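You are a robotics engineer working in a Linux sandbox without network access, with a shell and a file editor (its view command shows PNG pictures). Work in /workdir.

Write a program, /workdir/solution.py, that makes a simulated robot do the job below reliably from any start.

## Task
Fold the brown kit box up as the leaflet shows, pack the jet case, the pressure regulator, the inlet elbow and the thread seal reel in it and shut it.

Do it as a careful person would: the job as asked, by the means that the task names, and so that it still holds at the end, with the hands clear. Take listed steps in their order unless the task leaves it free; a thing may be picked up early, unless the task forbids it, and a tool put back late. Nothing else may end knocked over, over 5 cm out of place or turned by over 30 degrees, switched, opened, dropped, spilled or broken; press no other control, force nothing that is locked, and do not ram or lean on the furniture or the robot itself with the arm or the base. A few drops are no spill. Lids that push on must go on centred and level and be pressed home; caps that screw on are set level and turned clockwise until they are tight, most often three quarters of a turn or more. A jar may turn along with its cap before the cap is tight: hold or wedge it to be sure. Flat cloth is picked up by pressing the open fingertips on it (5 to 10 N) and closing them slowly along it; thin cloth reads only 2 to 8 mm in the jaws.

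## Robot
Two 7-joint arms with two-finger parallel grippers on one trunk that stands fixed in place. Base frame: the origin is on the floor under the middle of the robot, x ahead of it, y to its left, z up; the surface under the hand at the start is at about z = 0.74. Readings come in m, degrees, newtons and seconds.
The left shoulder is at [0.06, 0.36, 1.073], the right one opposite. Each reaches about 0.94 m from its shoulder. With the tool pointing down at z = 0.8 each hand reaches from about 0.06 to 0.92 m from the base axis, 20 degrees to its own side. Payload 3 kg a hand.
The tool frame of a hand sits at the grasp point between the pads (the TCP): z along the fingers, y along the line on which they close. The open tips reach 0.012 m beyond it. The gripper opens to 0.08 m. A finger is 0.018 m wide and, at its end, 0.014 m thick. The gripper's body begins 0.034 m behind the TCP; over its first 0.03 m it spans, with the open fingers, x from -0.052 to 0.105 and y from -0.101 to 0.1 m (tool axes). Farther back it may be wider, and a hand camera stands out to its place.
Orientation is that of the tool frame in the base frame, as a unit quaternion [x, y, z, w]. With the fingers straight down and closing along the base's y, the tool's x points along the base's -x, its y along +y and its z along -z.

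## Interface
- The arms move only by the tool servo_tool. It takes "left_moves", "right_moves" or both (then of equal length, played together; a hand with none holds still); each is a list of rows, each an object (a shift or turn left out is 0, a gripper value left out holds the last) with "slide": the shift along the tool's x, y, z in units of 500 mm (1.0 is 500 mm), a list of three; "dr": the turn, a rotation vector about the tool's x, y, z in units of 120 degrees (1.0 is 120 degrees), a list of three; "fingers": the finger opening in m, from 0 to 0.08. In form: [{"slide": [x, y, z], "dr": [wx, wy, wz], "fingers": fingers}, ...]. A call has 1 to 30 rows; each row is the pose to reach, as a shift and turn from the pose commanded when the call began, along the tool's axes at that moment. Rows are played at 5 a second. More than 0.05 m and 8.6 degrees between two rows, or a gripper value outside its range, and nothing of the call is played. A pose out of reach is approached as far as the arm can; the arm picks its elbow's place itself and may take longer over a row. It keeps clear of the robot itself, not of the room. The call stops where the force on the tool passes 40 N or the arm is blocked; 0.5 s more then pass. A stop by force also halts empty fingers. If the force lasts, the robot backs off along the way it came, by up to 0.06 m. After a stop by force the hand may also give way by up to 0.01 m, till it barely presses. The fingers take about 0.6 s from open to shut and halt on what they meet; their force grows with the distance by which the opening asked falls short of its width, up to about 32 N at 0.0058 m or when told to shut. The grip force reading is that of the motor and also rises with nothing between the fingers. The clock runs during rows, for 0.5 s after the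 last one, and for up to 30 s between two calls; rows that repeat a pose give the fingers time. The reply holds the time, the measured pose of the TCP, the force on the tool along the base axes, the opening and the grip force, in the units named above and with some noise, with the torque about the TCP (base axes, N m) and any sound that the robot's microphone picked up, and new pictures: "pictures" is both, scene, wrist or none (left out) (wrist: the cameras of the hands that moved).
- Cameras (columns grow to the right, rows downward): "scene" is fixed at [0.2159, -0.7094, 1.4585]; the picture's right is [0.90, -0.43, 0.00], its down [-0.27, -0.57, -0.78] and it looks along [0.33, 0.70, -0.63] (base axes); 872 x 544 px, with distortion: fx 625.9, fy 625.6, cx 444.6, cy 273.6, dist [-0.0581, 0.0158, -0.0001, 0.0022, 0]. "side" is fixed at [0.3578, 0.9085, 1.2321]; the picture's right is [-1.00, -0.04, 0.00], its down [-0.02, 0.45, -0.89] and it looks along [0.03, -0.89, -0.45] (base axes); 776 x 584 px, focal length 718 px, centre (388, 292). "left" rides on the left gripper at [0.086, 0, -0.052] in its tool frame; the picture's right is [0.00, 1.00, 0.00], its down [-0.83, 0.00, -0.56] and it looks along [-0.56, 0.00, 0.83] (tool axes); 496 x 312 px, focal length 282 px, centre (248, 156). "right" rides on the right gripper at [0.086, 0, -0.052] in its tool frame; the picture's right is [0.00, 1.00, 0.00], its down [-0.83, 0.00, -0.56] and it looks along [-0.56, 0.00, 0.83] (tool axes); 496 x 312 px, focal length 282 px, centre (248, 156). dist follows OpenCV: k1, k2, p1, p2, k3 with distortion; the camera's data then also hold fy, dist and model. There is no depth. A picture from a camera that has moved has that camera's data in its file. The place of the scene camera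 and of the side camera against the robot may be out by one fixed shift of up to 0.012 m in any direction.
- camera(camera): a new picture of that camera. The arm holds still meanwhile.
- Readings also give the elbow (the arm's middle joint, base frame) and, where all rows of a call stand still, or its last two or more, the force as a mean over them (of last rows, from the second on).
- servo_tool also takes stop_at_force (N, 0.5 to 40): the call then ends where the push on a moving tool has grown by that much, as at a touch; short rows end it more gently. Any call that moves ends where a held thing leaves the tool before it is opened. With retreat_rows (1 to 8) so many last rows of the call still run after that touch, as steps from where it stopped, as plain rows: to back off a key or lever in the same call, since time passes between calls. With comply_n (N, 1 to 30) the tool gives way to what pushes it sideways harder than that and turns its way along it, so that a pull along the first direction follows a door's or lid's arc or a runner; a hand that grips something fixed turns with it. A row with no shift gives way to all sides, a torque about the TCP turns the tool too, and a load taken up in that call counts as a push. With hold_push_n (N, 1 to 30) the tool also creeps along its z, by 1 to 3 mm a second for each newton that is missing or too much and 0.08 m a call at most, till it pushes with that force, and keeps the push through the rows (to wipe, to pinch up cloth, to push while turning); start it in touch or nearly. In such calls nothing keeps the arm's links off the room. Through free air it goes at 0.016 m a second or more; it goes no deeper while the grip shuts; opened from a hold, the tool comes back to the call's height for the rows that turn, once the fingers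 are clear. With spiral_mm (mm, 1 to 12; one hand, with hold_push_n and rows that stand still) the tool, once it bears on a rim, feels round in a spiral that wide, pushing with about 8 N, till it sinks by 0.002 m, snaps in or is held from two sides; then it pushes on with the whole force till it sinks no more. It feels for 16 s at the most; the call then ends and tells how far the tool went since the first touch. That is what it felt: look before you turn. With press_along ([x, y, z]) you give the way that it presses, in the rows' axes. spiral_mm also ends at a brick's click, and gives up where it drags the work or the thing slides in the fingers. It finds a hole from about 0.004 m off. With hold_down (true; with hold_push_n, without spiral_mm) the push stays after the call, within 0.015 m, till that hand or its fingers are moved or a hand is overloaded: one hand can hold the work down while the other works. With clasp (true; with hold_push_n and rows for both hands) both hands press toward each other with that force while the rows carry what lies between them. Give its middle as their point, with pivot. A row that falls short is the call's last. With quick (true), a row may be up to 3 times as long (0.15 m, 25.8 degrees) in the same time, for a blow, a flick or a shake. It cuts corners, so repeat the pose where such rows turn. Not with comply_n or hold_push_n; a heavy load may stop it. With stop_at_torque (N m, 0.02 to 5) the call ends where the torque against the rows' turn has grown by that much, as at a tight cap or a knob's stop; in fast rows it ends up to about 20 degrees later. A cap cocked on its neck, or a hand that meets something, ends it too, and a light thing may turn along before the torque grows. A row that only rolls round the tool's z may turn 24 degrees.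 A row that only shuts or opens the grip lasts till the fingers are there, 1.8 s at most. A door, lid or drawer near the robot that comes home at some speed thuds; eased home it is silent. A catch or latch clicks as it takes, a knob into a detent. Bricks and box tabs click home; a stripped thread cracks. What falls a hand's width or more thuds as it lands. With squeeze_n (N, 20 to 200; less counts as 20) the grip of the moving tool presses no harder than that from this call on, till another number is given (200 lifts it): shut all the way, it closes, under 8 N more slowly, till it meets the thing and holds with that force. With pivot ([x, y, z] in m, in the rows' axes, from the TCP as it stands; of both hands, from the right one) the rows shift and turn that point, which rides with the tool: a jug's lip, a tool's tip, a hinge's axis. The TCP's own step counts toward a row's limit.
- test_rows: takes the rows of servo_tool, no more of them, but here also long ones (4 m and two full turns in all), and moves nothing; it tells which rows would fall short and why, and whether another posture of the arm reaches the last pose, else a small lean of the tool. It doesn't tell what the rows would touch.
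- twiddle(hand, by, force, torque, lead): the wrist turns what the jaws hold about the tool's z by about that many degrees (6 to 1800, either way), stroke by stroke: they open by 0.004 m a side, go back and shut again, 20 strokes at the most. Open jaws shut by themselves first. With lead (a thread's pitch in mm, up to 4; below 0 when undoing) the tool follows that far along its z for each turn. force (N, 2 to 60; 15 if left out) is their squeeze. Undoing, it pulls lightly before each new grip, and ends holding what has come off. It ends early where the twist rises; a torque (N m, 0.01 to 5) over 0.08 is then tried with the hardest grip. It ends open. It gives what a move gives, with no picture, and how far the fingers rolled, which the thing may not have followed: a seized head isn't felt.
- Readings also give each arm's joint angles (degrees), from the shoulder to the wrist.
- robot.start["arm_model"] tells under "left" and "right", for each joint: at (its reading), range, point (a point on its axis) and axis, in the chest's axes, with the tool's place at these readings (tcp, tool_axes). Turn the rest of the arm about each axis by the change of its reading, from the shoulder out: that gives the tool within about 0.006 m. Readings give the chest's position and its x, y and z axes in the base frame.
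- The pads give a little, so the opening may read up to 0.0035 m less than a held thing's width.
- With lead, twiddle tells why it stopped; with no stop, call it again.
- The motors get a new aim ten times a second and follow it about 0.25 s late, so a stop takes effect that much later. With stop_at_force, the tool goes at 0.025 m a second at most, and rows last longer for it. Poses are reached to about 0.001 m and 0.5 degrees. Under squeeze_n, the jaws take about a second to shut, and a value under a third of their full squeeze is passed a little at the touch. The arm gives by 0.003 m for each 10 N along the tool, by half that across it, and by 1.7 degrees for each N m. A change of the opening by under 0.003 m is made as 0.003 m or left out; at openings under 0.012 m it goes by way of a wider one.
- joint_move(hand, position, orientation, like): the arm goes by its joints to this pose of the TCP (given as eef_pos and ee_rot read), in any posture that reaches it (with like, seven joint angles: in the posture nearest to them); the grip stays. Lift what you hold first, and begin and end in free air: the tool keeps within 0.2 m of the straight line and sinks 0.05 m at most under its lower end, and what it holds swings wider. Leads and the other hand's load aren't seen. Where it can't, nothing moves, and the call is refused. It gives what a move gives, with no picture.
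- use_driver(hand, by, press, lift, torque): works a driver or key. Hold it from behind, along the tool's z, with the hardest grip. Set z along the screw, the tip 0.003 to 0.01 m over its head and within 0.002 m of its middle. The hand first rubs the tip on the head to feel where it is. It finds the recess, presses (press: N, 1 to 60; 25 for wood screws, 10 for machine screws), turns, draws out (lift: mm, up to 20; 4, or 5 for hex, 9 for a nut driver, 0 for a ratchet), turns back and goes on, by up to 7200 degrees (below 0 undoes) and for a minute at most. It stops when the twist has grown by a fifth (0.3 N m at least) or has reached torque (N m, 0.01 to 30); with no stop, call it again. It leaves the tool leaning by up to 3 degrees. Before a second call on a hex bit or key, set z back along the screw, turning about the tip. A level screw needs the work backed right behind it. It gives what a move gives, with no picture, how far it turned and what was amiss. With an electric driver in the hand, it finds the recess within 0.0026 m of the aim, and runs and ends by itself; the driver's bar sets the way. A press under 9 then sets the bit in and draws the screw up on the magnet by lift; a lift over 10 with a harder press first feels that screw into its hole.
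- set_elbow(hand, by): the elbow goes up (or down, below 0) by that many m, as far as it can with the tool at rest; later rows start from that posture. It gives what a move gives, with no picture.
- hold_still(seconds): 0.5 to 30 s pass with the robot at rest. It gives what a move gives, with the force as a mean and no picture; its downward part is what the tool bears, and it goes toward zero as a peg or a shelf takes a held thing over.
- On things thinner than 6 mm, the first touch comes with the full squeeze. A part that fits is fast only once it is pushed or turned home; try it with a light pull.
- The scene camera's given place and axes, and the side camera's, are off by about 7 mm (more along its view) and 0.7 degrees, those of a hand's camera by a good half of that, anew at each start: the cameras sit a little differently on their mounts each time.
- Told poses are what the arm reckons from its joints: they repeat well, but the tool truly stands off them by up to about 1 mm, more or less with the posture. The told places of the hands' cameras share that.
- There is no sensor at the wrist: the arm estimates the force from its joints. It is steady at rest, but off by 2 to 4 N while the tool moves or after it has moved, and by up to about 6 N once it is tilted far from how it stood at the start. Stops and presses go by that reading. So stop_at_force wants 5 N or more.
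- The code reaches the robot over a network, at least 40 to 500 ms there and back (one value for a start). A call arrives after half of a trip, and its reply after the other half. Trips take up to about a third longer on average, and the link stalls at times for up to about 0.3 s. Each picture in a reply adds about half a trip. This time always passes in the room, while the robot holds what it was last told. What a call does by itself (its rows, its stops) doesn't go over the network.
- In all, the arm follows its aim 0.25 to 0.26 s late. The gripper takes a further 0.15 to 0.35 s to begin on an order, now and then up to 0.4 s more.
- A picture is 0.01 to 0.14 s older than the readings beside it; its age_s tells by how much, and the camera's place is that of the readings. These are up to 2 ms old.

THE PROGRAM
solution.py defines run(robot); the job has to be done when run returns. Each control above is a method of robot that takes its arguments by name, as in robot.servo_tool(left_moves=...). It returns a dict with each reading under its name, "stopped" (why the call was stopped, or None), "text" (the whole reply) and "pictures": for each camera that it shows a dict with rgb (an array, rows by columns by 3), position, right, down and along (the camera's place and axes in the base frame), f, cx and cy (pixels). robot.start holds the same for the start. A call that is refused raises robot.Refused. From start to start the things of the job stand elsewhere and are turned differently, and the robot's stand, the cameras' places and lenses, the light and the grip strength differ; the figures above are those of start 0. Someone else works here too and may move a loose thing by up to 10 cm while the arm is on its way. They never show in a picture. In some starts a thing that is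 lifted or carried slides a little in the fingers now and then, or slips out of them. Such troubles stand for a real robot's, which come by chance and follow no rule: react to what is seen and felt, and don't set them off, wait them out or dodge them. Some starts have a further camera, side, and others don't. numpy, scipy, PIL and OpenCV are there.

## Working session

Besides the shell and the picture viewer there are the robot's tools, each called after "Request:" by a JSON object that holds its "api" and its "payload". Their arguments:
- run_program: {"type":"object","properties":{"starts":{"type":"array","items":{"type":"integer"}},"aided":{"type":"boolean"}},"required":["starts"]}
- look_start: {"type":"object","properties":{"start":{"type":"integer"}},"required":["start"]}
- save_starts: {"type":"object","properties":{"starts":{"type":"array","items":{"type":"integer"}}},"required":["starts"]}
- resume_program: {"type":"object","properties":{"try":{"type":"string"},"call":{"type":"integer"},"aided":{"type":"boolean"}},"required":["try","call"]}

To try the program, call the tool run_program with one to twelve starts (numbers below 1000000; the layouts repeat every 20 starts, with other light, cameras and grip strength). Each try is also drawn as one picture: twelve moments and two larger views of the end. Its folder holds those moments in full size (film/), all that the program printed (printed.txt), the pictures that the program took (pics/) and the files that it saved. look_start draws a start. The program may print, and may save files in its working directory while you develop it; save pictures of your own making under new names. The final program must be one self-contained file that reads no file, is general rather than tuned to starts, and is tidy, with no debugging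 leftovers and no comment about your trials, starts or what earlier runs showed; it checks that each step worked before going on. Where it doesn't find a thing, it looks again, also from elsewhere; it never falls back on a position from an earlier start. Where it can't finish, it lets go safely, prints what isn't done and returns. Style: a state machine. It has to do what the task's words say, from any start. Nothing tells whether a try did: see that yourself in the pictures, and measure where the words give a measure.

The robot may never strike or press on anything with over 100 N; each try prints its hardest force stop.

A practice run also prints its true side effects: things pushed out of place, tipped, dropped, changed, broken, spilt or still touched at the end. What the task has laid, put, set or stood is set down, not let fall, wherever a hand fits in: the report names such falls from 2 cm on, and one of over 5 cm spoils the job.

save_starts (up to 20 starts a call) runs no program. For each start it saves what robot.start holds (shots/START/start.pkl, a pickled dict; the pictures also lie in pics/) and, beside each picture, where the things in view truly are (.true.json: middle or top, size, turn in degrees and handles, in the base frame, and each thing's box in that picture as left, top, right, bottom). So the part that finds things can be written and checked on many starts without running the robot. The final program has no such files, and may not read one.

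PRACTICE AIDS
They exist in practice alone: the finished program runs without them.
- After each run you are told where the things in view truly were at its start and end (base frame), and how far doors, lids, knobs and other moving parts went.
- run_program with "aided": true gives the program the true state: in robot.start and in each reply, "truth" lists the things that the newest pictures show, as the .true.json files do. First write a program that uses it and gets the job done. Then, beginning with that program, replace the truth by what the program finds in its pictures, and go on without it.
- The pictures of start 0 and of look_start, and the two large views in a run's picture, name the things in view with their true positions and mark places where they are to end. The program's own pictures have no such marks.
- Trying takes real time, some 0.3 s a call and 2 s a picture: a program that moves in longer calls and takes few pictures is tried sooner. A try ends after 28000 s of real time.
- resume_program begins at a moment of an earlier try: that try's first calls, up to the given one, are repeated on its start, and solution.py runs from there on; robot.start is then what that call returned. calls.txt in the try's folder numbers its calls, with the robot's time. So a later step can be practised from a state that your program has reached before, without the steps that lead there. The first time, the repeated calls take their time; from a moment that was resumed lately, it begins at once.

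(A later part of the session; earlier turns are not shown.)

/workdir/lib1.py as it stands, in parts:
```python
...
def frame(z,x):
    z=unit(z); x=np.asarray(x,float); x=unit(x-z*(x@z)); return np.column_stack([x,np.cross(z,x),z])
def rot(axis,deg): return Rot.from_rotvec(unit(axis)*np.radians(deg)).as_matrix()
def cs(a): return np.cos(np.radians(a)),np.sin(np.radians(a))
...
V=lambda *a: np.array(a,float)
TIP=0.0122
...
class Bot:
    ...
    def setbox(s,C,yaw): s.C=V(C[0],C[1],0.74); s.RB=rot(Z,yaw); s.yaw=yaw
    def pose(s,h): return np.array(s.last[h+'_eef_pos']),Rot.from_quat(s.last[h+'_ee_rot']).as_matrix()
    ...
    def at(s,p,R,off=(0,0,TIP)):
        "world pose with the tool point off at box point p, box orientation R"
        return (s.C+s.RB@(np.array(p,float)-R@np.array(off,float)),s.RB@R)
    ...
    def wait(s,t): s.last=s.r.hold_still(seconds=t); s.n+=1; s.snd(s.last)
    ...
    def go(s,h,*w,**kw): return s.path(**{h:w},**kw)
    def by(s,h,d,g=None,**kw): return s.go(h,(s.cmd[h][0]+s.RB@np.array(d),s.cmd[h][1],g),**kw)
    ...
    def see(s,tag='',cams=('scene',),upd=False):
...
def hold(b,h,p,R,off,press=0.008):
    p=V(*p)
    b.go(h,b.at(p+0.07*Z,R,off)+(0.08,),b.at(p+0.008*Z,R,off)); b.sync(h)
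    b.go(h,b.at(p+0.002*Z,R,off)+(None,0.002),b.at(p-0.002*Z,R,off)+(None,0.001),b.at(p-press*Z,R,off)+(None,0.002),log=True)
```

Request:
{"api": "resume_program", "payload": {"try": "026_start13", "call": 229, "aided": true}}

```text
start 13: the program ran to its end; ended at 349 s after 10 calls; force stops 0; side effects: kit box roll is still touched; picture: runs/029_start13/film.png
truly, at the start (base frame, m): brown kit box middle [0.565, -0.047, 0.741], turned 10.0 degrees; jet case middle [0.357, -0.238, 0.75], turned 70.0 degrees; brown kit box inside top [0.565, -0.045, 0.742], turned 10.0 degrees; pressure regulator middle [0.691, -0.398, 0.751], turned 170.0 degrees; inlet elbow middle [0.355, 0.31, 0.75], turned 160.0 degrees; thread seal reel middle [0.546, 0.339, 0.749], turned 58.0 degrees; brown kit box left front ear middle [0.463, -0.171, 0.741], turned to -0.0 degrees (shut 90.0, open 0.0); brown kit box right lid wing middle [0.639, 0.175, 0.741], turned to 0.0 degrees (shut 90.0, open 0.0); brown kit box lid flap middle [0.513, 0.246, 0.741], turned to 0.0 degrees (shut 90.0, open 0.0); brown kit box wall top middle [0.588, -0.176, 0.741], turned to -0.0 degrees (shut 90.0, open 0.0); brown kit box front wall middle [0.583, -0.149, 0.741], turned to -0.0 degrees (shut 90.0, open 0.0); brown kit box inner wall middle [0.593, -0.204, 0.741], turned to -0.0 degrees (shut 90.0, open 0.0); brown kit box left side middle [0.445, -0.068, 0.741], turned to 0.0 degrees (shut 90.0, open 0.0); brown kit box lid middle [0.53, 0.153, 0.741], turned to 0.0 degrees (shut 90.0, open 0.0); brown kit box right back ear middle [0.666, 0.076, 0.741], turned to 0.0 degrees (shut 90.0, open 0.0); brown kit box back wall middle [0.547, 0.055, 0.741], turned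 to -0.0 degrees (shut 90.0, open 0.0)
truly, at the end (base frame, m): brown kit box middle [0.561, -0.033, 0.742], turned 21.0 degrees; jet case middle [0.357, -0.238, 0.75], turned 70.0 degrees; brown kit box inside top [0.56, -0.032, 0.743], turned 21.0 degrees; pressure regulator middle [0.691, -0.398, 0.751], turned 170.0 degrees; inlet elbow middle [0.355, 0.31, 0.75], turned 160.0 degrees; thread seal reel middle [0.546, 0.339, 0.749], turned 58.0 degrees; brown kit box wall top middle [0.587, -0.104, 0.792], turned to 89.1 degrees (shut 90.0, open 0.0); brown kit box inner wall middle [0.586, -0.101, 0.767], turned to 90.1 degrees (shut 90.0, open 0.0); brown kit box front wall middle [0.588, -0.107, 0.767], turned to 89.5 degrees (shut 90.0, open 0.0); brown kit box right side middle [0.651, 0.0, 0.767], turned to 90.1 degrees (shut 90.0, open 0.0); brown kit box left side middle [0.471, -0.067, 0.767], turned to 90.1 degrees (shut 90.0, open 0.0); brown kit box left back ear middle [0.469, 0.015, 0.767], turned to 85.1 degrees (shut 90.0, open 0.0); brown kit box right back ear middle [0.598, 0.064, 0.767], turned to 84.2 degrees (shut 90.0, open 0.0); brown kit box back wall middle [0.525, 0.064, 0.742], turned to -0.5 degrees (shut 90.0, open 0.0); leaflet middle [0.844, -0.081, 0.873], turned -91.0 degrees; brown kit box lid middle [0.49, 0.156, 0.742], turned to 0.0 degrees (shut 90.0, open 0.0)
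truly, parts that move: brown kit box left front ear turns from 90 (shut) to 0 (open) degrees: -0 at the start, -0 to -0 on the way, -0 at the end; brown kit box right lid wing turns from 90 (shut) to 0 (open) degrees: 0 at the start, 0 to 89.3 on the way, 89.3 at the end; brown kit box lid flap turns from 90 (shut) to 0 (open) degrees: 0 at the start, 0 to 96.6 on the way, 96.5 at the end; brown kit box wall top turns from 90 (shut) to 0 (open) degrees: -0 at the start, -0 to 89.1 on the way, 89.1 at the end; brown kit box front wall turns from 90 (shut) to 0 (open) degrees: -0 at the start, -0 to 89.5 on the way, 89.5 at the end; brown kit box inner wall turns from 90 (shut) to 0 (open) degrees: -0 at the start, -0 to 91.4 on the way, 90.1 at the end; brown kit box left side turns from 90 (shut) to 0 (open) degrees: 0 at the start, 0 to 90.1 on the way, 90.1 at the end; brown kit box lid turns from 90 (shut) to 0 (open) degrees: 0 at the start, 0 to 0.1 on the way, 0 at the end
start [122.7, -32.0, -114.2, 141.1, -51.7, 34.7, 71.2] [0.229, 0.484, 1.3231]
a [89.9, -33.0, -66.5, 142.3, -36.4, 57.8, 69.6] [0.1351, 0.5051, 1.356]
b [163.7, -74.7, -93.5, 92.0, -68.3, 135.7, 98.5] [0.377, 0.367, 1.1519]
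  l err [ -0.4 102.2   4.1] 20.1 F [ 1.8 -2.1 -0.8] w 0.0597
SHORT [163.7, -74.6, -93.4, 92.0, -68.3, 135.7, 98.4] left hand would fall short: row 1 (row 1: joint 1 at its end (1 is at the shoulder); short by 0.102 m and 20.0 degrees; no clear posture reaches the last pose from here)
c [163.7, -74.6, -93.4, 92.0, -68.3, 135.7, 98.4] [0.377, 0.367, 1.1519]
a [112.0, -82.4, -72.0, 137.2, -71.6, 96.4, 92.6] [0.2491, 0.618, 1.14]
d [94.9, -22.2, -75.8, 154.4, 9.8, 12.2, 118.6] [0.148, 0.4529, 1.3729]
e [89.2, 36.5, -55.6, 117.1, 68.4, 41.1, 100.7] [0.131, 0.135, 1.2989]
a [142.9, 24.3, -123.1, 143.7, 25.7, 52.9, 22.0] [0.0311, 0.251, 1.3801]
f [149.4, -20.7, -115.2, 125.0, -24.8, 48.7, 70.8] [0.2229, 0.3691, 1.356]
g [159.6, -38.9, -123.7, 120.0, -42.9, 26.1, 83.1] [0.304, 0.3771, 1.2901]
```

```bash
cd /workdir
cat >> lib1.py <<'EOF'
def home(b,h,pose,like=(8,0,4,130,0,50,10)):
    b.last=b.r.joint_move(hand=h,position=list(pose[0]),orientation=list(Rot.from_matrix(pose[1]).as_quat()),like=list(like)); b.n+=1; b.cmd[h]=pose[:2]
    print(' home',b.last[h+'_joint angles'],b.last['stopped'])
EOF
cat > f8.py <<'EOF'
DOWN=frame(-Z,-X)
def lidpt(T,BW,s,n=0):
    return V(0,0.078+0.051*cs(BW)[0]+s*cs(T)[0]-n*cs(T)[1],0.001+0.051*cs(BW)[1]+s*cs(T)[1]+n*cs(T)[0])
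def run(robot):
    b=Bot(robot); b.setbox((0.56,-0.033),21); h='left'
    RR=rot(X,40)@frame(-Z,Y); off=(-0.0088,0,TIP)
    b.go(h,b.at((0,0.27,0.2),DOWN)); home(b,h,b.at((0,0.27,0.2),DOWN))
    def G(T,t,g,n=0.026,st=0.02,ds=0.0):
        return b.at(lidpt(T,T,0.1472+ds)+rot(X,t)@V(0,0,n),rot(X,t)@DOWN,(0,0,0))+(g,st)
    b.go(h,G(0,7,0.04,0.1,0.04),G(0,7,0.04,ds=0,st=0.04)); b.go(h,G(0,7,0.0,ds=0),log=True); b.see('grip',(h,))
    tt=lambda T: min(T+7,7+T*0.6+6)
    for Ts in ((10,20,30),(40,50,60),(70,80,90)):
        b.go(h,*[G(T,tt(T),0.0,ds=0.002) for T in Ts],log=True); b.see(Ts[-1],('scene',h)); print(b.last['left_joint angles'])
    b.wait(1.5)
    b.go(h,*[G(T,tt(T),0.0) for T in (80,70,60,50)],log=True)
    b.go(h,G(50,43,0.04)); b.go(h,G(50,43,0.04,0.09)); b.see('rel',('scene',))
    def Q(T,BW,s,p,st=0.015,d=0):
        return b.at(lidpt(T,BW,s,d-0.001),rot(X,-p)@DOWN,(0,-0.014,TIP))+(0.0,st)
    b.go(h,b.at((0,0.25,0.25),DOWN)); b.go(h,b.at((0,0.27,0.2),DOWN)+(0.0,),Q(35,35,0.16,25,0.04),Q(35,35,0.135,25,0.04)); b.see('under',('scene',))
    b.go(h,*[Q(T,T,0.13,p) for T,p in ((50,25),(65,25),(80,25),(92,25))],log=True); b.see('90',('scene',))
    b.go(h,*[Q(T,90,0.128,p) for T,p in ((105,22),(120,20),(135,20))],log=True); b.see('135',('scene','side'))
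    b.by('right',[0,0,0.01]); b.by('right',[0,-0.1,0.03])
    for T in (150,160,170,177):
        b.go(h,Q(T,90,0.128,15,0.006),log=True); b.see(T,('scene',))
    b.go(h,Q(180,90,0.128,15,0.002,0.004),log=True); b.see('press',('scene','side'))
    b.by(h,[0,0,0.02],step=0.004); b.see('up',('scene',))
    b.by(h,[0,0.05,0.12],step=0.02); b.see('end',('scene','side'))
EOF
cat lib1.py f8.py > solution.py
```

```text
(no output)
```

Request:
{"api": "resume_program", "payload": {"try": "026_start13", "call": 229, "aided": true}}

```text
start 13: the program ran to its end; ended at 373 s after 47 calls; force stops 0; side effects: none; picture: runs/030_start13/film.png
truly, at the start (base frame, m): brown kit box middle [0.565, -0.047, 0.741], turned 10.0 degrees; jet case middle [0.357, -0.238, 0.75], turned 70.0 degrees; brown kit box inside top [0.565, -0.045, 0.742], turned 10.0 degrees; pressure regulator middle [0.691, -0.398, 0.751], turned 170.0 degrees; inlet elbow middle [0.355, 0.31, 0.75], turned 160.0 degrees; thread seal reel middle [0.546, 0.339, 0.749], turned 58.0 degrees; brown kit box left front ear middle [0.463, -0.171, 0.741], turned to -0.0 degrees (shut 90.0, open 0.0); brown kit box right lid wing middle [0.639, 0.175, 0.741], turned to 0.0 degrees (shut 90.0, open 0.0); brown kit box lid flap middle [0.513, 0.246, 0.741], turned to 0.0 degrees (shut 90.0, open 0.0); brown kit box wall top middle [0.588, -0.176, 0.741], turned to -0.0 degrees (shut 90.0, open 0.0); brown kit box front wall middle [0.583, -0.149, 0.741], turned to -0.0 degrees (shut 90.0, open 0.0); brown kit box inner wall middle [0.593, -0.204, 0.741], turned to -0.0 degrees (shut 90.0, open 0.0); brown kit box left side middle [0.445, -0.068, 0.741], turned to 0.0 degrees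 (shut 90.0, open 0.0); brown kit box lid middle [0.53, 0.153, 0.741], turned to 0.0 degrees (shut 90.0, open 0.0); brown kit box right back ear middle [0.666, 0.076, 0.741], turned to 0.0 degrees (shut 90.0, open 0.0); brown kit box back wall middle [0.547, 0.055, 0.741], turned to -0.0 degrees (shut 90.0, open 0.0)
truly, at the end (base frame, m): brown kit box middle [0.561, -0.033, 0.741], turned 20.0 degrees; jet case middle [0.357, -0.238, 0.75], turned 70.0 degrees; brown kit box inside top [0.56, -0.032, 0.742], turned 20.0 degrees; pressure regulator middle [0.691, -0.398, 0.751], turned 170.0 degrees; inlet elbow middle [0.355, 0.31, 0.75], turned 160.0 degrees; thread seal reel middle [0.546, 0.339, 0.749], turned 58.0 degrees; brown kit box wall top middle [0.587, -0.104, 0.792], turned to 88.8 degrees (shut 90.0, open 0.0); brown kit box front wall middle [0.588, -0.107, 0.767], turned to 89.4 degrees (shut 90.0, open 0.0); brown kit box left back ear middle [0.469, 0.016, 0.766], turned to 85.3 degrees (shut 90.0, open 0.0); brown kit box right back ear middle [0.598, 0.064, 0.767], turned to 84.4 degrees (shut 90.0, open 0.0); brown kit box left side middle [0.471, -0.067, 0.767], turned to 89.8 degrees (shut 90.0, open 0.0); brown kit box right side middle [0.651, 0.0, 0.767], turned to 89.5 degrees (shut 90.0, open 0.0); brown kit box back wall middle [0.525, 0.063, 0.747], turned to 14.2 degrees (shut 90.0, open 0.0); leaflet middle [0.844, -0.081, 0.873], turned -91.0 degrees; brown kit box lid middle [0.492, 0.153, 0.772], turned to -0.1 degrees (shut 90.0, open 0.0); brown kit box left lid wing middle [0.408, 0.121, 0.791], turned to 98.2 degrees (shut 90.0, open 0.0)
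truly, parts that move: brown kit box left front ear turns from 90 (shut) to 0 (open) degrees: -0 at the start, -0 to -0 on the way, -0 at the end; brown kit box right lid wing turns from 90 (shut) to 0 (open) degrees: 0 at the start, 0 to 89.3 on the way, 89.3 at the end; brown kit box lid flap turns from 90 (shut) to 0 (open) degrees: 0 at the start, 0 to 96.7 on the way, 83.3 at the end; brown kit box wall top turns from 90 (shut) to 0 (open) degrees: -0 at the start, -0 to 88.8 on the way, 88.8 at the end; brown kit box front wall turns from 90 (shut) to 0 (open) degrees: -0 at the start, -0 to 90.5 on the way, 89.4 at the end; brown kit box inner wall turns from 90 (shut) to 0 (open) degrees: -0 at the start, -0 to 91.4 on the way, 90.4 at the end; brown kit box left side turns from 90 (shut) to 0 (open) degrees: 0 at the start, 0 to 90.1 on the way, 89.8 at the end; brown kit box lid turns from 90 (shut) to 0 (open) degrees: 0 at the start, -0.1 to 14.5 on the way, -0.1 at the end
0) FL=97 FW=90 IW=91 LS=90 LW=98 RS=90 RW=89 WT=88
  l err [-0.1  1.   0.2] 0.5 F [ 0.7  1.2 -0.5] w 0.002
#8 30 t340 ([0.561, -0.033, 0.745], 20.0, 3) FL=90 FW=90 IW=91 LID=14 LS=90 LW=98 RBE=84 RS=90 RW=89 WT=88
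[8.0, 17.6, 21.2, 128.9, -28.4, 63.8, 69.9]
  l err [-0.6  0.8 -0. ] 0.3 F [ 1.5 -1.6 -1.2] w 0.0023
#11 60 t342 ([0.561, -0.033, 0.743], 20.0, 1) FL=76 FW=90 IW=90 LID=14 LS=90 LW=98 RBE=87 RS=90 RW=89 WT=89
[18.1, 30.8, 23.4, 100.5, -30.8, 98.7, 73.3]
  l err [ -0.3 101.2 -18.5] 17.5 F [ 1.1  0.2 -1.4] w 0.0023
SHORT [18.6, 31.5, 23.3, 99.3, -30.9, 99.6, 73.3] left hand would fall short: row 1 (row 1: the arm would meet the other arm; short by 0.103 m and 18.0 degrees; no clear posture reaches the last pose from here)
#15 90 t342 ([0.561, -0.033, 0.743], 20.0, 1) FL=75 FW=90 IW=90 LID=14 LS=90 LW=98 RBE=87 RS=90 RW=89 WT=89
[18.6, 31.5, 23.3, 99.3, -30.9, 99.6, 73.3]
  l err [ -0.2 -32.3  21. ] 6.5 F [ 1.3 -0.1 -1.3] w 0.0023
SHORT [18.6, 31.5, 23.4, 99.3, -30.9, 99.6, 73.3] every row is in reach
#21 rel t349 ([0.561, -0.033, 0.742], 20.0, 0) BW=13 FL=83 FW=89 IW=90 LBE=85 LS=90 RBE=84 RS=90 WT=89
#24 under t353 ([0.561, -0.033, 0.741], 20.0, 0) FL=83 FW=89 IW=90 LS=90 LW=98 RBE=84 RS=90 RW=89 WT=89
  l err [ 0.8  0.1 -0.3] 0.4 F [-0.6  0.7 -0.9] w 0.0
#26 90 t356 ([0.561, -0.033, 0.741], 20.0, 0) BW=14 FW=90 IW=90 LBE=85 LS=90 LW=98 RBE=84 RS=90 WT=89
  l err [ 0.6 -0.4 -0.7] 0.1 F [ 0.6 -1.1 -0.8] w 0.0
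#29 135 t358 ([0.561, -0.033, 0.741], 20.0, 0) BW=14 FW=90 IW=90 LBE=85 LS=90 LW=98 RBE=84 RS=90 WT=89
  l err [ 1.  -0.2 -0.1] 0.2 F [-1.1  0.2  0.6] w 0.0
#33 150 t362 ([0.561, -0.033, 0.741], 20.0, 0) BW=14 FW=89 IW=90 LBE=85 LS=90 LW=98 RBE=84 RS=90 WT=89
  l err [ 0.2 -0.1 -0.6] 0.2 F [ 1.8  0.6 -0.5] w 0.0
#35 160 t364 ([0.561, -0.033, 0.741], 20.0, 0) BW=14 FW=89 IW=90 LBE=85 LS=90 RBE=84 RS=90 WT=89
  l err [ 0.7  0.5 -0.2] 0.2 F [ 0.8  0.7 -0.5] w 0.0
#37 170 t366 ([0.561, -0.033, 0.741], 20.0, 0) BW=14 FW=89 IW=90 LBE=85 LS=90 RBE=84 RS=90 WT=89
  l err [ 1.2  0.3 -0.8] 0.2 F [ 1.5  1.4 -1.5] w 0.0
#39 177 t367 ([0.561, -0.033, 0.741], 20.0, 0) BW=14 FW=89 IW=90 LBE=85 LS=90 RBE=84 RS=90 WT=89
  l err [ 1.   0.3 -0.4] 0.2 F [ 0.6  0.5 -0.4] w 0.0
#42 press t369 ([0.561, -0.033, 0.741], 20.0, 0) BW=14 FW=89 IW=90 LBE=85 LS=90 RBE=84 RS=90 WT=89
#44 up t371 ([0.561, -0.033, 0.741], 20.0, 0) BW=14 FW=89 IW=90 LBE=85 LS=90 RBE=84 RS=90 WT=89
#47 end t373 ([0.561, -0.033, 0.741], 20.0, 0) BW=14 FW=89 IW=90 LBE=85 LS=90 RBE=84 RS=90 WT=89
```

```bash
cd /workdir && cut -c1-220 $(ls -d runs/* | tail -1)/printed.txt | head -24
```

```text
 home [-6.9, -10.8, 26.7, 149.2, 7.2, 40.8, 34.8] None
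  l err [-0.3 -0.3 -0.4] 0.4 F [ 0.2 -2.1 -0.6] w 0.0023
#5 grip t337 ([0.561, -0.033, 0.741], 21.0, 0) FL=97 FW=90 IW=91 LS=90 LW=98 RS=90 RW=89 WT=88
  l err [-0.1  1.   0.2] 0.5 F [ 0.7  1.2 -0.5] w 0.002
#8 30 t340 ([0.561, -0.033, 0.745], 20.0, 3) FL=90 FW=90 IW=91 LID=14 LS=90 LW=98 RBE=84 RS=90 RW=89 WT=88
[8.0, 17.6, 21.2, 128.9, -28.4, 63.8, 69.9]
  l err [-0.6  0.8 -0. ] 0.3 F [ 1.5 -1.6 -1.2] w 0.0023
#11 60 t342 ([0.561, -0.033, 0.743], 20.0, 1) FL=76 FW=90 IW=90 LID=14 LS=90 LW=98 RBE=87 RS=90 RW=89 WT=89
[18.1, 30.8, 23.4, 100.5, -30.8, 98.7, 73.3]
  l err [ -0.3 101.2 -18.5] 17.5 F [ 1.1  0.2 -1.4] w 0.0023
SHORT [18.6, 31.5, 23.3, 99.3, -30.9, 99.6, 73.3] left hand would fall short: row 1 (row 1: the arm would meet the other arm; short by 0.103 m and 18.0 degrees; no clear posture reaches the last pose from here)
#15 90 t342 ([0.561, -0.033, 0.743], 20.0, 1) FL=75 FW=90 IW=90 LID=14 LS=90 LW=98 RBE=87 RS=90 RW=89 WT=89
[18.6, 31.5, 23.3, 99.3, -30.9, 99.6, 73.3]
  l err [ -0.2 -32.3  21. ] 6.5 F [ 1.3 -0.1 -1.3] w 0.0023
SHORT [18.6, 31.5, 23.4, 99.3, -30.9, 99.6, 73.3] every row is in reach
#21 rel t349 ([0.561, -0.033, 0.742], 20.0, 0) BW=13 FL=83 FW=89 IW=90 LBE=85 LS=90 RBE=84 RS=90 WT=89
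#24 under t353 ([0.561, -0.033, 0.741], 20.0, 0) FL=83 FW=89 IW=90 LS=90 LW=98 RBE=84 RS=90 RW=89 WT=89
  l err [ 0.8  0.1 -0.3] 0.4 F [-0.6  0.7 -0.9] w 0.0
#26 90 t356 ([0.561, -0.033, 0.741], 20.0, 0) BW=14 FW=90 IW=90 LBE=85 LS=90 LW=98 RBE=84 RS=90 WT=89
  l err [ 0.6 -0.4 -0.7] 0.1 F [ 0.6 -1.1 -0.8] w 0.0
#29 135 t358 ([0.561, -0.033, 0.741], 20.0, 0) BW=14 FW=90 IW=90 LBE=85 LS=90 LW=98 RBE=84 RS=90 WT=89
  l err [ 1.  -0.2 -0.1] 0.2 F [-1.1  0.2  0.6] w 0.0
#33 150 t362 ([0.561, -0.033, 0.741], 20.0, 0) BW=14 FW=89 IW=90 LBE=85 LS=90 LW=98 RBE=84 RS=90 WT=89
  l err [ 0.2 -0.1 -0.6] 0.2 F [ 1.8  0.6 -0.5] w 0.0
```

```bash
cd /workdir && cat > f8.py <<'EOF'
DOWN=frame(-Z,-X)
def lidpt(T,BW,s,n=0):
    return V(0,0.078+0.051*cs(BW)[0]+s*cs(T)[0]-n*cs(T)[1],0.001+0.051*cs(BW)[1]+s*cs(T)[1]+n*cs(T)[0])
def run(robot):
    b=Bot(robot); b.setbox((0.56,-0.033),21); h='left'
    b.go(h,b.at((0,0.27,0.2),DOWN)); home(b,h,b.at((0,0.27,0.2),DOWN))
    def G(T,t,g,n=0.026,st=0.02,ds=0.0):
        return b.at(lidpt(T,T,0.1472+ds)+rot(X,t)@V(0,0,n),rot(X,t)@DOWN,(0,0,0))+(g,st)
    b.go(h,G(0,7,0.04,0.1,0.04),G(0,7,0.04,ds=0,st=0.04)); b.go(h,G(0,7,0.0,ds=0))
    tt=lambda T: min(T+7,40)
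    b.go(h,*[G(T,tt(T),0.0,ds=0.002) for T in (10,20,30,40,50,55)],log=True); b.wait(1); b.see(55,('scene','side'))
    b.go(h,*[G(T,tt(T),0.0) for T in (40,30,20)])
    b.go(h,G(20,27,0.04)); b.go(h,G(20,27,0.04,0.09)); b.see('rel',('scene',))
    def Q(T,BW,s,p,st=0.015,d=0):
        return b.at(lidpt(T,BW,s,d-0.001),rot(X,-p)@DOWN,(0,0.04,TIP))+(0.08,st)
    b.go(h,b.at((0,0.33,0.13),DOWN)+(0.08,),Q(5,5,0.2,30,0.04),Q(5,5,0.135,30,0.02)); b.see('under',('scene',))
    b.go(h,*[Q(T,T,0.135,p) for T,p in ((15,35),(25,40),(35,40),(50,40))],log=True); b.see('50',('scene','side'))
    b.go(h,*[Q(T,T,0.133,p) for T,p in ((65,35),(80,25),(92,20))],log=True); b.see('90',('scene','side'))
    b.go(h,*[Q(T,90,0.131,p) for T,p in ((105,20),(120,20),(135,20))],log=True); b.see('135',('scene','side'))
    b.by('right',[0,0,0.01]); b.by('right',[0,-0.12,0.03])
    for T in (150,160,170,177):
        b.go(h,Q(T,90,0.131,15,0.006),log=True); b.see(T,('scene',))
    b.go(h,Q(180,90,0.131,15,0.002,0.004),log=True); b.see('press',('scene','side'))
    b.by(h,[0,0,0.02],step=0.004); b.see('up',('scene',))
    b.by(h,[0,0.05,0.12],step=0.02); b.see('end',('scene','side'))
EOF
cat lib1.py f8.py > solution.py
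```

```text
(no output)
```

Request:
{"api": "resume_program", "payload": {"try": "026_start13", "call": 229, "aided": true}}

```text
start 13: the program ran to its end; ended at 373 s after 42 calls; force stops 0; side effects: none; picture: runs/031_start13/film.png
truly, at the start (base frame, m): brown kit box middle [0.565, -0.047, 0.741], turned 10.0 degrees; jet case middle [0.357, -0.238, 0.75], turned 70.0 degrees; brown kit box inside top [0.565, -0.045, 0.742], turned 10.0 degrees; pressure regulator middle [0.691, -0.398, 0.751], turned 170.0 degrees; inlet elbow middle [0.355, 0.31, 0.75], turned 160.0 degrees; thread seal reel middle [0.546, 0.339, 0.749], turned 58.0 degrees; brown kit box left front ear middle [0.463, -0.171, 0.741], turned to -0.0 degrees (shut 90.0, open 0.0); brown kit box right lid wing middle [0.639, 0.175, 0.741], turned to 0.0 degrees (shut 90.0, open 0.0); brown kit box lid flap middle [0.513, 0.246, 0.741], turned to 0.0 degrees (shut 90.0, open 0.0); brown kit box wall top middle [0.588, -0.176, 0.741], turned to -0.0 degrees (shut 90.0, open 0.0); brown kit box front wall middle [0.583, -0.149, 0.741], turned to -0.0 degrees (shut 90.0, open 0.0); brown kit box inner wall middle [0.593, -0.204, 0.741], turned to -0.0 degrees (shut 90.0, open 0.0); brown kit box left side middle [0.445, -0.068, 0.741], turned to 0.0 degrees (shut 90.0, open 0.0); brown kit box lid middle [0.53, 0.153, 0.741], turned to 0.0 degrees (shut 90.0, open 0.0); brown kit box right back ear middle [0.666, 0.076, 0.741], turned to 0.0 degrees (shut 90.0, open 0.0); brown kit box back wall middle [0.547, 0.055, 0.741], turned to -0.0 degrees (shut 90.0, open 0.0)
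truly, at the end (base frame, m): brown kit box middle [0.625, -0.198, 0.741], turned 21.0 degrees; jet case middle [0.357, -0.238, 0.75], turned 70.0 degrees; brown kit box inside top [0.624, -0.197, 0.742], turned 21.0 degrees; pressure regulator middle [0.691, -0.398, 0.751], turned 170.0 degrees; inlet elbow middle [0.355, 0.31, 0.75], turned 160.0 degrees; thread seal reel middle [0.546, 0.339, 0.749], turned 58.0 degrees; brown kit box wall top middle [0.652, -0.269, 0.792], turned to 88.9 degrees (shut 90.0, open 0.0); brown kit box front wall middle [0.653, -0.271, 0.767], turned to 89.4 degrees (shut 90.0, open 0.0); brown kit box left side middle [0.535, -0.232, 0.767], turned to 89.8 degrees (shut 90.0, open 0.0); brown kit box right side middle [0.715, -0.164, 0.767], turned to 89.3 degrees (shut 90.0, open 0.0); brown kit box lid flap middle [0.542, 0.02, 0.862], turned to 96.8 degrees (shut 90.0, open 0.0); brown kit box left back ear middle [0.533, -0.15, 0.766], turned to 85.5 degrees (shut 90.0, open 0.0); brown kit box right back ear middle [0.662, -0.101, 0.767], turned to 84.7 degrees (shut 90.0, open 0.0); brown kit box back wall middle [0.59, -0.105, 0.755], turned to 31.8 degrees (shut 90.0, open 0.0); brown kit box lid middle [0.56, -0.026, 0.807], turned to -0.2 degrees (shut 90.0, open 0.0); brown kit box left lid wing middle [0.479, -0.065, 0.825], turned to 98.2 degrees (shut 90.0, open 0.0)
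truly, parts that move: brown kit box left front ear turns from 90 (shut) to 0 (open) degrees: -0 at the start, -0 to -0 on the way, -0 at the end; brown kit box right lid wing turns from 90 (shut) to 0 (open) degrees: 0 at the start, 0 to 89.3 on the way, 89.3 at the end; brown kit box lid flap turns from 90 (shut) to 0 (open) degrees: 0 at the start, 0 to 103.9 on the way, 96.8 at the end; brown kit box wall top turns from 90 (shut) to 0 (open) degrees: -0 at the start, -0 to 88.9 on the way, 88.9 at the end; brown kit box front wall turns from 90 (shut) to 0 (open) degrees: -0 at the start, -0 to 90.5 on the way, 89.4 at the end; brown kit box inner wall turns from 90 (shut) to 0 (open) degrees: -0 at the start, -0 to 91.4 on the way, 90.2 at the end; brown kit box left side turns from 90 (shut) to 0 (open) degrees: 0 at the start, 0 to 90.1 on the way, 89.8 at the end; brown kit box lid turns from 90 (shut) to 0 (open) degrees: 0 at the start, -1.2 to 14.6 on the way, -0.2 at the end
 home [-6.1, -10.9, 26.0, 149.5, 7.2, 40.4, 35.0] None
  l err [-0.9  0.5  0.5] 0.4 F [ 2.   1.6 -0.4] w 0.002
#8 55 t340 ([0.561, -0.033, 0.743], 20.0, 2) FL=72 FW=90 IW=90 LID=14 LS=90 LW=98 RBE=86 RS=90 RW=89 WT=89
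#12 rel t345 ([0.561, -0.033, 0.742], 21.0, 0) FL=97 FW=89 IW=90 LID=-1 LS=90 LW=98 RBE=84 RS=90 RW=89 WT=89
#14 under t348 ([0.561, -0.033, 0.741], 21.0, 0) BW=10 FL=104 FW=89 IW=90 LID=-1 LS=90 LW=98 RS=90 RW=89 WT=89
  l err [-0.6  0.4  0.2] 0.3 F [-0.2  0.5 -0.8] w 0.08
#17 50 t352 ([0.561, -0.033, 0.745], 21.0, 3) FL=97 FW=90 IW=90 LID=8 LS=90 LW=98 RBE=86 RS=89 RW=89 WT=89
  l err [ 0.2  0.9 -0.5] 0.3 F [-0.3  0.8  1.2] w 0.08
#20 90 t355 ([0.561, -0.033, 0.744], 20.0, 2) BW=83 FL=97 FW=90 IW=90 LID=10 LS=90 LW=98 RS=89 RW=89 WT=89
  l err [ 0.2 66.5 34.9] 0.3 F [-0.6  1.5 -0.9] w 0.08
SHORT [13.6, 16.8, 23.1, 123.7, 10.5, 24.5, 46.8] left hand would fall short: row 1 (row 1: the arm would meet the other arm; short by 0.075 m and 0.0 degrees; no clear posture reaches the last pose from here)
#24 135 t356 ([0.561, -0.033, 0.743], 20.0, 1) BW=90 FL=97 FW=90 IW=90 LID=10 LS=90 LW=98 RS=89 RW=89 WT=89
  l err [ 0.  -0.2  0.7] 0.3 F [1.1 1.4 0.1] w 0.08
#28 150 t363 ([0.625, -0.198, 0.741], 21.0, 0) BW=32 FL=97 FW=89 IW=90 LS=90 LW=98 RS=89 RW=89 WT=89
  l err [ 0.   1.1 -0.1] 1.7 F [-0.9  9.1  0.7] w 0.08
#30 160 t364 ([0.625, -0.198, 0.741], 21.0, 0) BW=32 FW=89 IW=90 LBE=86 LS=90 LW=98 RBE=85 RS=89 WT=89
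  l err [0.3 0.9 1.2] 2.1 F [-0.1  9.   4.6] w 0.08
#32 170 t366 ([0.625, -0.198, 0.741], 21.0, 0) BW=32 FW=89 IW=90 LBE=86 LS=90 LW=98 RBE=85 RS=89 WT=89
  l err [-0.1  0.3  1.2] 2.1 F [0.7 9.7 2.5] w 0.08
#34 177 t367 ([0.625, -0.198, 0.741], 21.0, 0) BW=32 FW=89 IW=90 LBE=86 LS=90 LW=98 RBE=85 RS=89 WT=89
  l err [-0.5 -0.2  0.2] 1.6 F [0.4 5.1 1.5] w 0.08
#37 press t369 ([0.625, -0.198, 0.741], 21.0, 0) BW=32 FW=89 IW=90 LBE=86 LS=90 LW=98 RBE=85 RS=89 WT=89
#39 up t371 ([0.625, -0.198, 0.741], 21.0, 0) BW=32 FW=89 IW=90 LBE=86 LS=90 LW=98 RBE=85 RS=89 WT=89
#42 end t373 ([0.625, -0.198, 0.741], 21.0, 0) BW=32 FL=97 FW=89 IW=90 LBE=86 LS=90 RBE=85 RS=89 WT=89
```

```bash
cd /workdir && cat > kin.py <<'EOF'
import numpy as np, pickle
from scipy.spatial.transform import Rotation as Rot
M=pickle.load(open('/workdir/shots/13/start.pkl','rb'))['arm_model']
CH=np.array([0,0,1.0731])
def fk(h,q):
    m=M[h]; R=np.eye(3); t=np.zeros(3); pts=[]; ax=[]
    for a,p,q0,qi in zip(m['axis'],m['point'],m['at'],q):
        a=np.array(a)/np.linalg.norm(a); p=np.array(p)
        pts.append(R@p+t+CH); ax.append(R@a)
        Ri=Rot.from_rotvec(a*np.radians(qi-q0)).as_matrix()
        t=R@(p-Ri@p)+t; R=R@Ri
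    return R@np.array(m['tcp'])+t+CH,R@np.array(m['tool_axes']).T,np.array(pts),np.array(ax)
def segd(a,b,c,d):
    s=np.linspace(0,1,41)[:,None]; A=a+s*(b-a); B=c+s*(d-c)
    D=np.linalg.norm(A[:,None]-B[None],axis=2); i,j=np.unravel_index(D.argmin(),D.shape); return D.min(),i/40,j/40
def chain(h,q):
    p,R,P,ax=fk(h,q)
    return {'upper':(P[1],P[2]),'fore':(P[3],P[4]),'wrist':(P[4],P[6]),'flange':(P[6],p-R[:,2]*0.1),'hand':(p-R[:,2]*0.1,p)}
def gap(ql,qr):
    L=chain('left',ql); Rr=chain('right',qr)
    return sorted((round(segd(*a,*b)[0],3),n,m,segd(*a,*b)[1:]) for n,a in L.items() for m,b in Rr.items())
if __name__=='__main__':
    np.set_printoptions(precision=3,suppress=True)
    qr=[12.5, 34.9, 5.2, 112.7, 52.2, 49.6, 44.8]
    print(fk('right',qr)[2],fk('right',qr)[0])
    for ql in ([18.6, 31.5, 23.3, 99.3, -30.9, 99.6, 73.3],[13.6, 16.8, 23.1, 123.7, 10.5, 24.5, 46.8]):
        print(fk('left',ql)[2],fk('left',ql)[0]); print(gap(ql,qr)[:5])
EOF
python3 kin.py
```

```text
[[ 0.06  -0.36   1.073]
 [ 0.06  -0.36   1.073]
 [ 0.236 -0.321  1.332]
 [ 0.301 -0.299  1.285]
 [ 0.561 -0.205  1.006]
 [ 0.561 -0.205  1.006]
 [ 0.611 -0.163  0.884]] [ 0.589 -0.103  0.808]
[[0.06  0.36  1.073]
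 [0.06  0.36  1.073]
 [0.217 0.307 1.343]
 [0.267 0.256 1.303]
 [0.519 0.008 1.131]
 [0.519 0.008 1.131]
 [0.532 0.041 0.998]] [0.504 0.112 0.933]
[(np.float64(0.238), 'flange', 'wrist', (np.float64(0.0), np.float64(0.525))), (np.float64(0.238), 'hand', 'wrist', (np.float64(0.0), np.float64(0.525))), (np.float64(0.238), 'wrist', 'wrist', (np.float64(1.0), np.float64(0.525))), (np.float64(0.239), 'wrist', 'fore', (np.float64(0.4), np.float64(0.95))), (np.float64(0.241), 'flange', 'hand', (np.float64(0.0), np.float64(0.55)))]
[[0.06  0.36  1.073]
 [0.06  0.36  1.073]
 [0.149 0.339 1.376]
 [0.212 0.29  1.354]
 [0.45  0.085 1.118]
 [0.45  0.085 1.118]
 [0.541 0.016 1.04 ]] [ 0.553 -0.015  0.946]
[(np.float64(0.161), 'hand', 'hand', (np.float64(1.0), np.float64(0.55))), (np.float64(0.168), 'hand', 'wrist', (np.float64(1.0), np.float64(0.775))), (np.float64(0.17), 'hand', 'flange', (np.float64(1.0), np.float64(0.0))), (np.float64(0.2), 'hand', 'fore', (np.float64(1.0), np.float64(1.0))), (np.float64(0.223), 'flange', 'wrist', (np.float64(0.0), np.float64(0.225)))]
```

View /workdir/runs/031_start13/film.png

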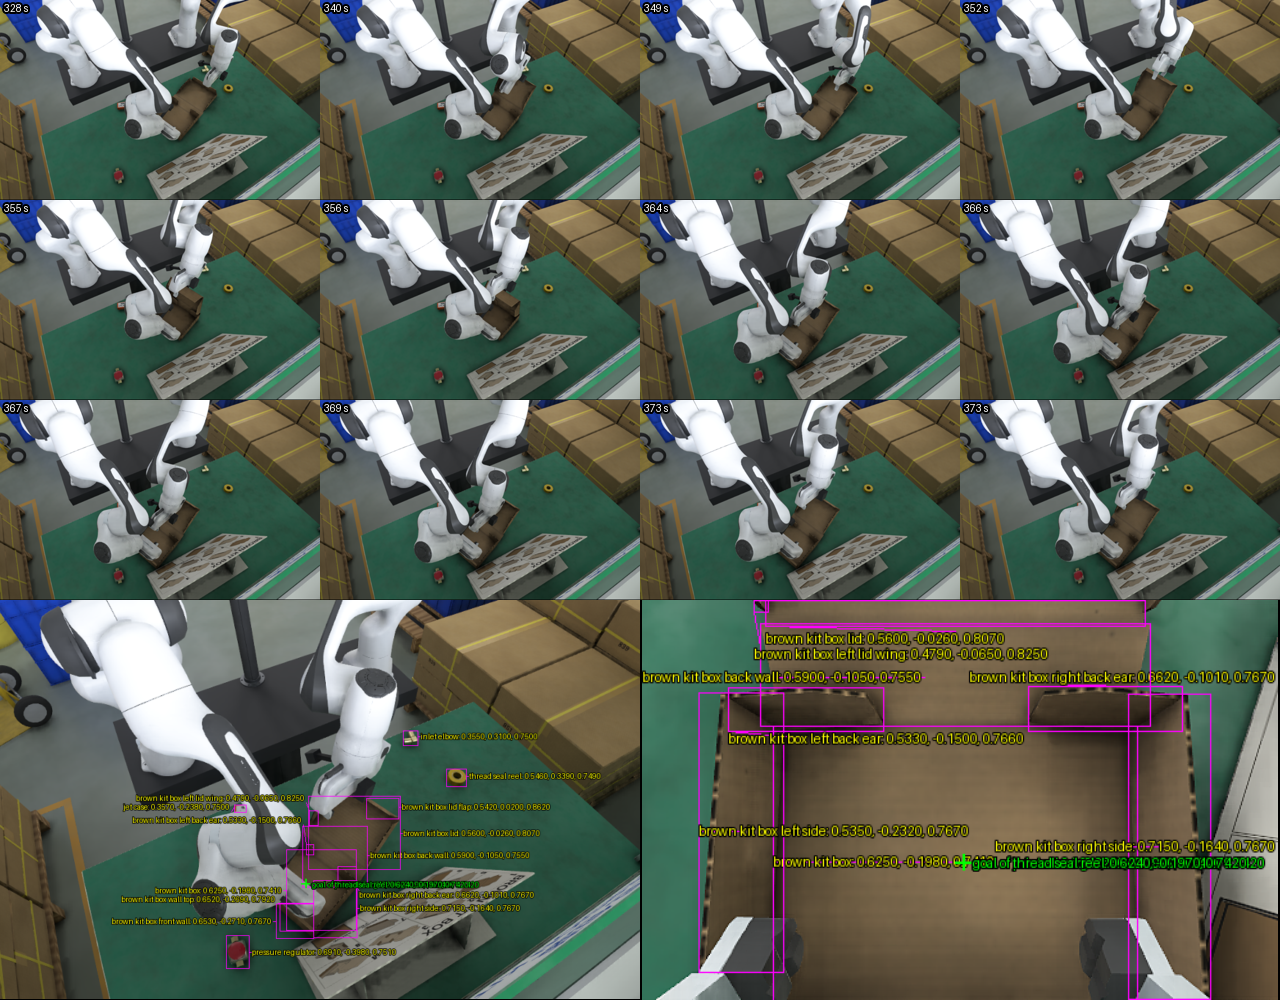

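```bash
cd /workdir
cat > f8.py <<'EOF'
DOWN=frame(-Z,-X)
def lidpt(T,BW,s,n=0):
    return V(0,0.078+0.051*cs(BW)[0]+s*cs(T)[0]-n*cs(T)[1],0.001+0.051*cs(BW)[1]+s*cs(T)[1]+n*cs(T)[0])
def run(robot):
    b=Bot(robot); b.setbox((0.56,-0.033),21); h='left'
    b.by('right',[0,0,0.08]); b.go('right',b.at((0,-0.15,0.2),frame(-Z,Y))); home(b,'right',b.at((0,-0.15,0.2),frame(-Z,-Y)),(20,20,5,120,0,40,-80))
    hold(b,'right',(0,-0.076,0.053),rot(X,38)@frame(-Z,-Y),(0.0088,0,TIP),0.008); print(b.last['right_joint angles'])
    b.go(h,b.at((0,0.27,0.2),DOWN)); home(b,h,b.at((0,0.27,0.2),DOWN))
    def G(T,t,g,n=0.026,st=0.02,ds=0.0):
        return b.at(lidpt(T,T,0.1472+ds)+rot(X,t)@V(0,0,n),rot(X,t)@DOWN,(0,0,0))+(g,st)
    b.go(h,G(0,7,0.04,0.1,0.04),G(0,7,0.04,ds=0,st=0.04)); b.go(h,G(0,7,0.0,ds=0))
    tt=lambda T: min(T+7,35)
    b.go(h,*[G(T,tt(T),0.0,ds=0.002) for T in (10,20,30,40,50,60)],log=True); b.wait(1); b.see(55,('scene','side'))
    b.go(h,*[G(T,tt(T),0.0) for T in (50,40,30,20)])
    b.go(h,G(20,27,0.04)); b.go(h,G(20,27,0.04,0.09)); b.see('rel',('scene',))
    def Q(T,BW,s,p,st=0.015,d=0):
        return b.at(lidpt(T,BW,s,d-0.001),rot(X,-p)@frame(-Z,Y),(-0.0088,0,TIP))+(0.07,st)
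    b.go(h,b.at((0,0.33,0.15),DOWN)+(0.07,),b.at((0,0.33,0.13),frame(-Z,Y)),Q(6,6,0.2,25,0.04),Q(6,6,0.135,25,0.02)); b.see('under',('scene',))
    b.go(h,*[Q(T,T,0.135,p) for T,p in ((15,35),(25,45),(35,45),(50,45))],log=True); b.see('50',('scene','side'))
    b.go(h,*[Q(T,T,s,45) for T,s in ((65,0.13),(80,0.12),(88,0.09),(92,0.075))],log=True); b.see('90',('scene','side'))
    for T,p in ((110,45),(130,40),(148,35)):
        b.go(h,Q(T-8,90,0.07,p),Q(T,90,0.07,p),log=True); b.see(T,('scene','side'))
    b.by('right',[0,0,0.01]); b.by('right',[0,-0.12,0.03])
    for T,p in ((160,25),(170,20),(177,15)):
        b.go(h,Q(T,90,0.07,p,0.004),log=True); b.see(T,('scene',))
    b.go(h,Q(180,90,0.07,15,0.002,0.004),log=True); b.see('press',('scene','side'))
    b.by(h,[0,0,0.02],step=0.004); b.see('up',('scene',))
    b.by(h,[0,0.05,0.12],step=0.02); b.see('end',('scene','side'))
EOF
cat lib1.py f8.py > solution.py
```

```text
(no output)
```

Request:
{"api": "resume_program", "payload": {"try": "026_start13", "call": 229, "aided": true}}

```text
start 13: the program ran to its end; ended at 386 s after 50 calls; force stops 1, the hardest at 45 N; side effects: none; picture: runs/032_start13/film.png
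truly, at the start (base frame, m): brown kit box middle [0.565, -0.047, 0.741], turned 10.0 degrees; jet case middle [0.357, -0.238, 0.75], turned 70.0 degrees; brown kit box inside top [0.565, -0.045, 0.742], turned 10.0 degrees; pressure regulator middle [0.691, -0.398, 0.751], turned 170.0 degrees; inlet elbow middle [0.355, 0.31, 0.75], turned 160.0 degrees; thread seal reel middle [0.546, 0.339, 0.749], turned 58.0 degrees; brown kit box left front ear middle [0.463, -0.171, 0.741], turned to -0.0 degrees (shut 90.0, open 0.0); brown kit box right lid wing middle [0.639, 0.175, 0.741], turned to 0.0 degrees (shut 90.0, open 0.0); brown kit box lid flap middle [0.513, 0.246, 0.741], turned to 0.0 degrees (shut 90.0, open 0.0); brown kit box wall top middle [0.588, -0.176, 0.741], turned to -0.0 degrees (shut 90.0, open 0.0); brown kit box front wall middle [0.583, -0.149, 0.741], turned to -0.0 degrees (shut 90.0, open 0.0); brown kit box inner wall middle [0.593, -0.204, 0.741], turned to -0.0 degrees (shut 90.0, open 0.0); brown kit box left side middle [0.445, -0.068, 0.741], turned to 0.0 degrees (shut 90.0, open 0.0); brown kit box lid middle [0.53, 0.153, 0.741], turned to 0.0 degrees (shut 90.0, open 0.0); brown kit box right back ear middle [0.666, 0.076, 0.741], turned to 0.0 degrees (shut 90.0, open 0.0); brown kit box back wall middle [0.547, 0.055, 0.741], turned to -0.0 degrees (shut 90.0, open 0.0)
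truly, at the end (base frame, m): brown kit box middle [0.58, -0.077, 0.741], turned 21.0 degrees; jet case middle [0.357, -0.238, 0.75], turned 70.0 degrees; brown kit box inside top [0.579, -0.076, 0.742], turned 21.0 degrees; pressure regulator middle [0.691, -0.398, 0.751], turned 170.0 degrees; inlet elbow middle [0.355, 0.31, 0.75], turned 160.0 degrees; thread seal reel middle [0.546, 0.339, 0.749], turned 58.0 degrees; brown kit box lid flap middle [0.546, 0.01, 0.925], turned to 95.5 degrees (shut 90.0, open 0.0); brown kit box wall top middle [0.607, -0.148, 0.792], turned to 89.2 degrees (shut 90.0, open 0.0); brown kit box front wall middle [0.608, -0.15, 0.767], turned to 89.4 degrees (shut 90.0, open 0.0); brown kit box lid middle [0.539, 0.029, 0.853], turned to 39.9 degrees (shut 90.0, open 0.0); brown kit box left lid wing middle [0.463, -0.021, 0.857], turned to 98.1 degrees (shut 90.0, open 0.0); brown kit box right lid wing middle [0.633, 0.043, 0.857], turned to 89.3 degrees (shut 90.0, open 0.0); brown kit box left side middle [0.49, -0.111, 0.767], turned to 89.8 degrees (shut 90.0, open 0.0); brown kit box right side middle [0.67, -0.043, 0.767], turned to 89.3 degrees (shut 90.0, open 0.0); brown kit box back wall middle [0.546, 0.012, 0.76], turned to 48.8 degrees (shut 90.0, open 0.0); brown kit box left back ear middle [0.488, -0.03, 0.766], turned to 87.2 degrees (shut 90.0, open 0.0)
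truly, parts that move: brown kit box left front ear turns from 90 (shut) to 0 (open) degrees: -0 at the start, -0 to -0 on the way, -0 at the end; brown kit box right lid wing turns from 90 (shut) to 0 (open) degrees: 0 at the start, 0 to 89.3 on the way, 89.3 at the end; brown kit box lid flap turns from 90 (shut) to 0 (open) degrees: 0 at the start, 0 to 107.6 on the way, 95.5 at the end; brown kit box wall top turns from 90 (shut) to 0 (open) degrees: -0 at the start, -0 to 89.2 on the way, 89.2 at the end; brown kit box front wall turns from 90 (shut) to 0 (open) degrees: -0 at the start, -0 to 90.5 on the way, 89.4 at the end; brown kit box inner wall turns from 90 (shut) to 0 (open) degrees: -0 at the start, -0 to 91.4 on the way, 90 at the end; brown kit box left side turns from 90 (shut) to 0 (open) degrees: 0 at the start, 0 to 90.1 on the way, 89.8 at the end; brown kit box lid turns from 90 (shut) to 0 (open) degrees: 0 at the start, -0.2 to 73.4 on the way, 39.9 at the end
5, 23.1, 114.7, 38.3, 41.7, -126.9]
 home [-6.7, -10.9, 26.6, 149.3, 7.2, 40.7, 35.0] None
  l err [-1.1  0.6  0. ] 0.4 F [ 0.3 -0.1 -0.4] w 0.0023
#13 55 t353 ([0.562, -0.033, 0.743], 20.0, 2) FL=62 FW=90 IW=91 LID=15 LS=90 LW=98 RBE=87 RS=90 RW=89 WT=88
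#17 rel t358 ([0.562, -0.033, 0.742], 21.0, 1) FL=97 FW=89 IW=91 LBE=85 LID=2 LS=90 LW=98 RS=90 RW=89 WT=88
#19 under t364 ([0.562, -0.033, 0.742], 21.0, 0) FL=108 FW=89 IW=91 LBE=85 LID=2 LS=90 LW=98 RS=90 RW=89 WT=88
  l err [-0.1 -0.2 -0. ] 0.2 F [ 0.8  1.8 -2.1] w 0.0702
#22 50 t367 ([0.562, -0.033, 0.746], 21.0, 4) BW=38 FL=97 FW=90 IW=91 LID=9 LS=90 LW=98 RS=89 RW=89 WT=88
  l err [-0.3  0.4  0.3] 0.2 F [0.4 1.6 1.4] w 0.0702
#25 90 t370 ([0.562, -0.033, 0.744], 20.0, 2) BW=83 FL=97 FW=90 IW=91 LBE=89 LID=11 LW=98 RBE=89 RW=89 WT=88
  l err [-0.8  0.5 -0.2] 0.2 F [-1.5  2.   2.1] w 0.0702
#28 110 t371 ([0.562, -0.033, 0.745], 21.0, 3) BW=90 FL=97 FW=90 IW=91 LBE=90 LID=16 LW=98 RBE=90 RW=89 WT=88
  l err [-0.4  1.2  0. ] 0.4 F [-0.5  3.9  0.7] w 0.0702
#31 130 t373 ([0.562, -0.033, 0.746], 21.0, 3) BW=90 FL=97 FW=90 IW=91 LBE=90 LID=38 LW=98 RBE=90 RW=89 WT=88
  l err [-0.3  0.5  0.6] 0.1 F [0.5 3.3 1.5] w 0.0702
#34 148 t374 ([0.562, -0.033, 0.743], 21.0, 2) BW=90 FL=97 FW=90 IW=91 LBE=90 LID=60 LS=90 LW=98 RBE=90 RW=89 WT=89
  l err [-0.2  0.5  1. ] 0.2 F [0.9 0.4 0.9] w 0.0702
#38 160 t378 ([0.562, -0.037, 0.741], 21.0, 0) BW=90 FL=97 IW=91 LID=69 LS=90 LW=98 RBE=90 RS=89 RW=89 WT=88
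  l err [1.  0.7 7.8] 0.1 F [-1.5  6.1 15.4] w 0.0698
#40 170 t379 ([0.564, -0.038, 0.741], 20.0, 0) BW=90 FL=97 IW=91 LID=73 LS=90 LW=98 RBE=90 RS=89 RW=89 WT=88
  l err [ 1.6 -0.2 14.9] 0.8 F [-1.7  5.5 28.4] w 0.0698
#42 177 t380 ([0.565, -0.039, 0.741], 20.0, 0) BW=90 FL=97 IW=91 LID=73 LS=90 LW=98 RBE=90 RS=89 RW=89 WT=88
  l err [ 2.7 -1.2 23. ] 1.3 F [1.1 0.7 3.9] w 0.0702
  TXT ['stops so far: 1, the hardest at 45 N']
STOP 381.5 stopped in row 4 (left hand): the force on the tool passed its limit at 45 N (the readings are from after the stop); the commanded {'left': array([0.0027, 0.0185, 0.0815])}
#45 press t382 ([0.566, -0.04, 0.741], 20.0, 0) BW=90 FL=95 IW=90 LID=73 LS=90 LW=98 RBE=90 RS=89 RW=89 WT=89
  TXT ['stops so far: 1, the hardest at 45 N']
#47 up t383 ([0.57, -0.053, 0.741], 21.0, 0) BW=84 FL=96 FW=89 IW=90 LID=60 LS=90 LW=98 RBE=89 RW=89 WT=89
  TXT ['stops so far: 1, the hardest at 45 N']
#50 end t385 ([0.58, -0.077, 0.741], 21.0, 0) BW=49 FL=96 FW=89 IW=90 LID=40 LS=90 LW=98 RS=89 RW=89 WT=89
```

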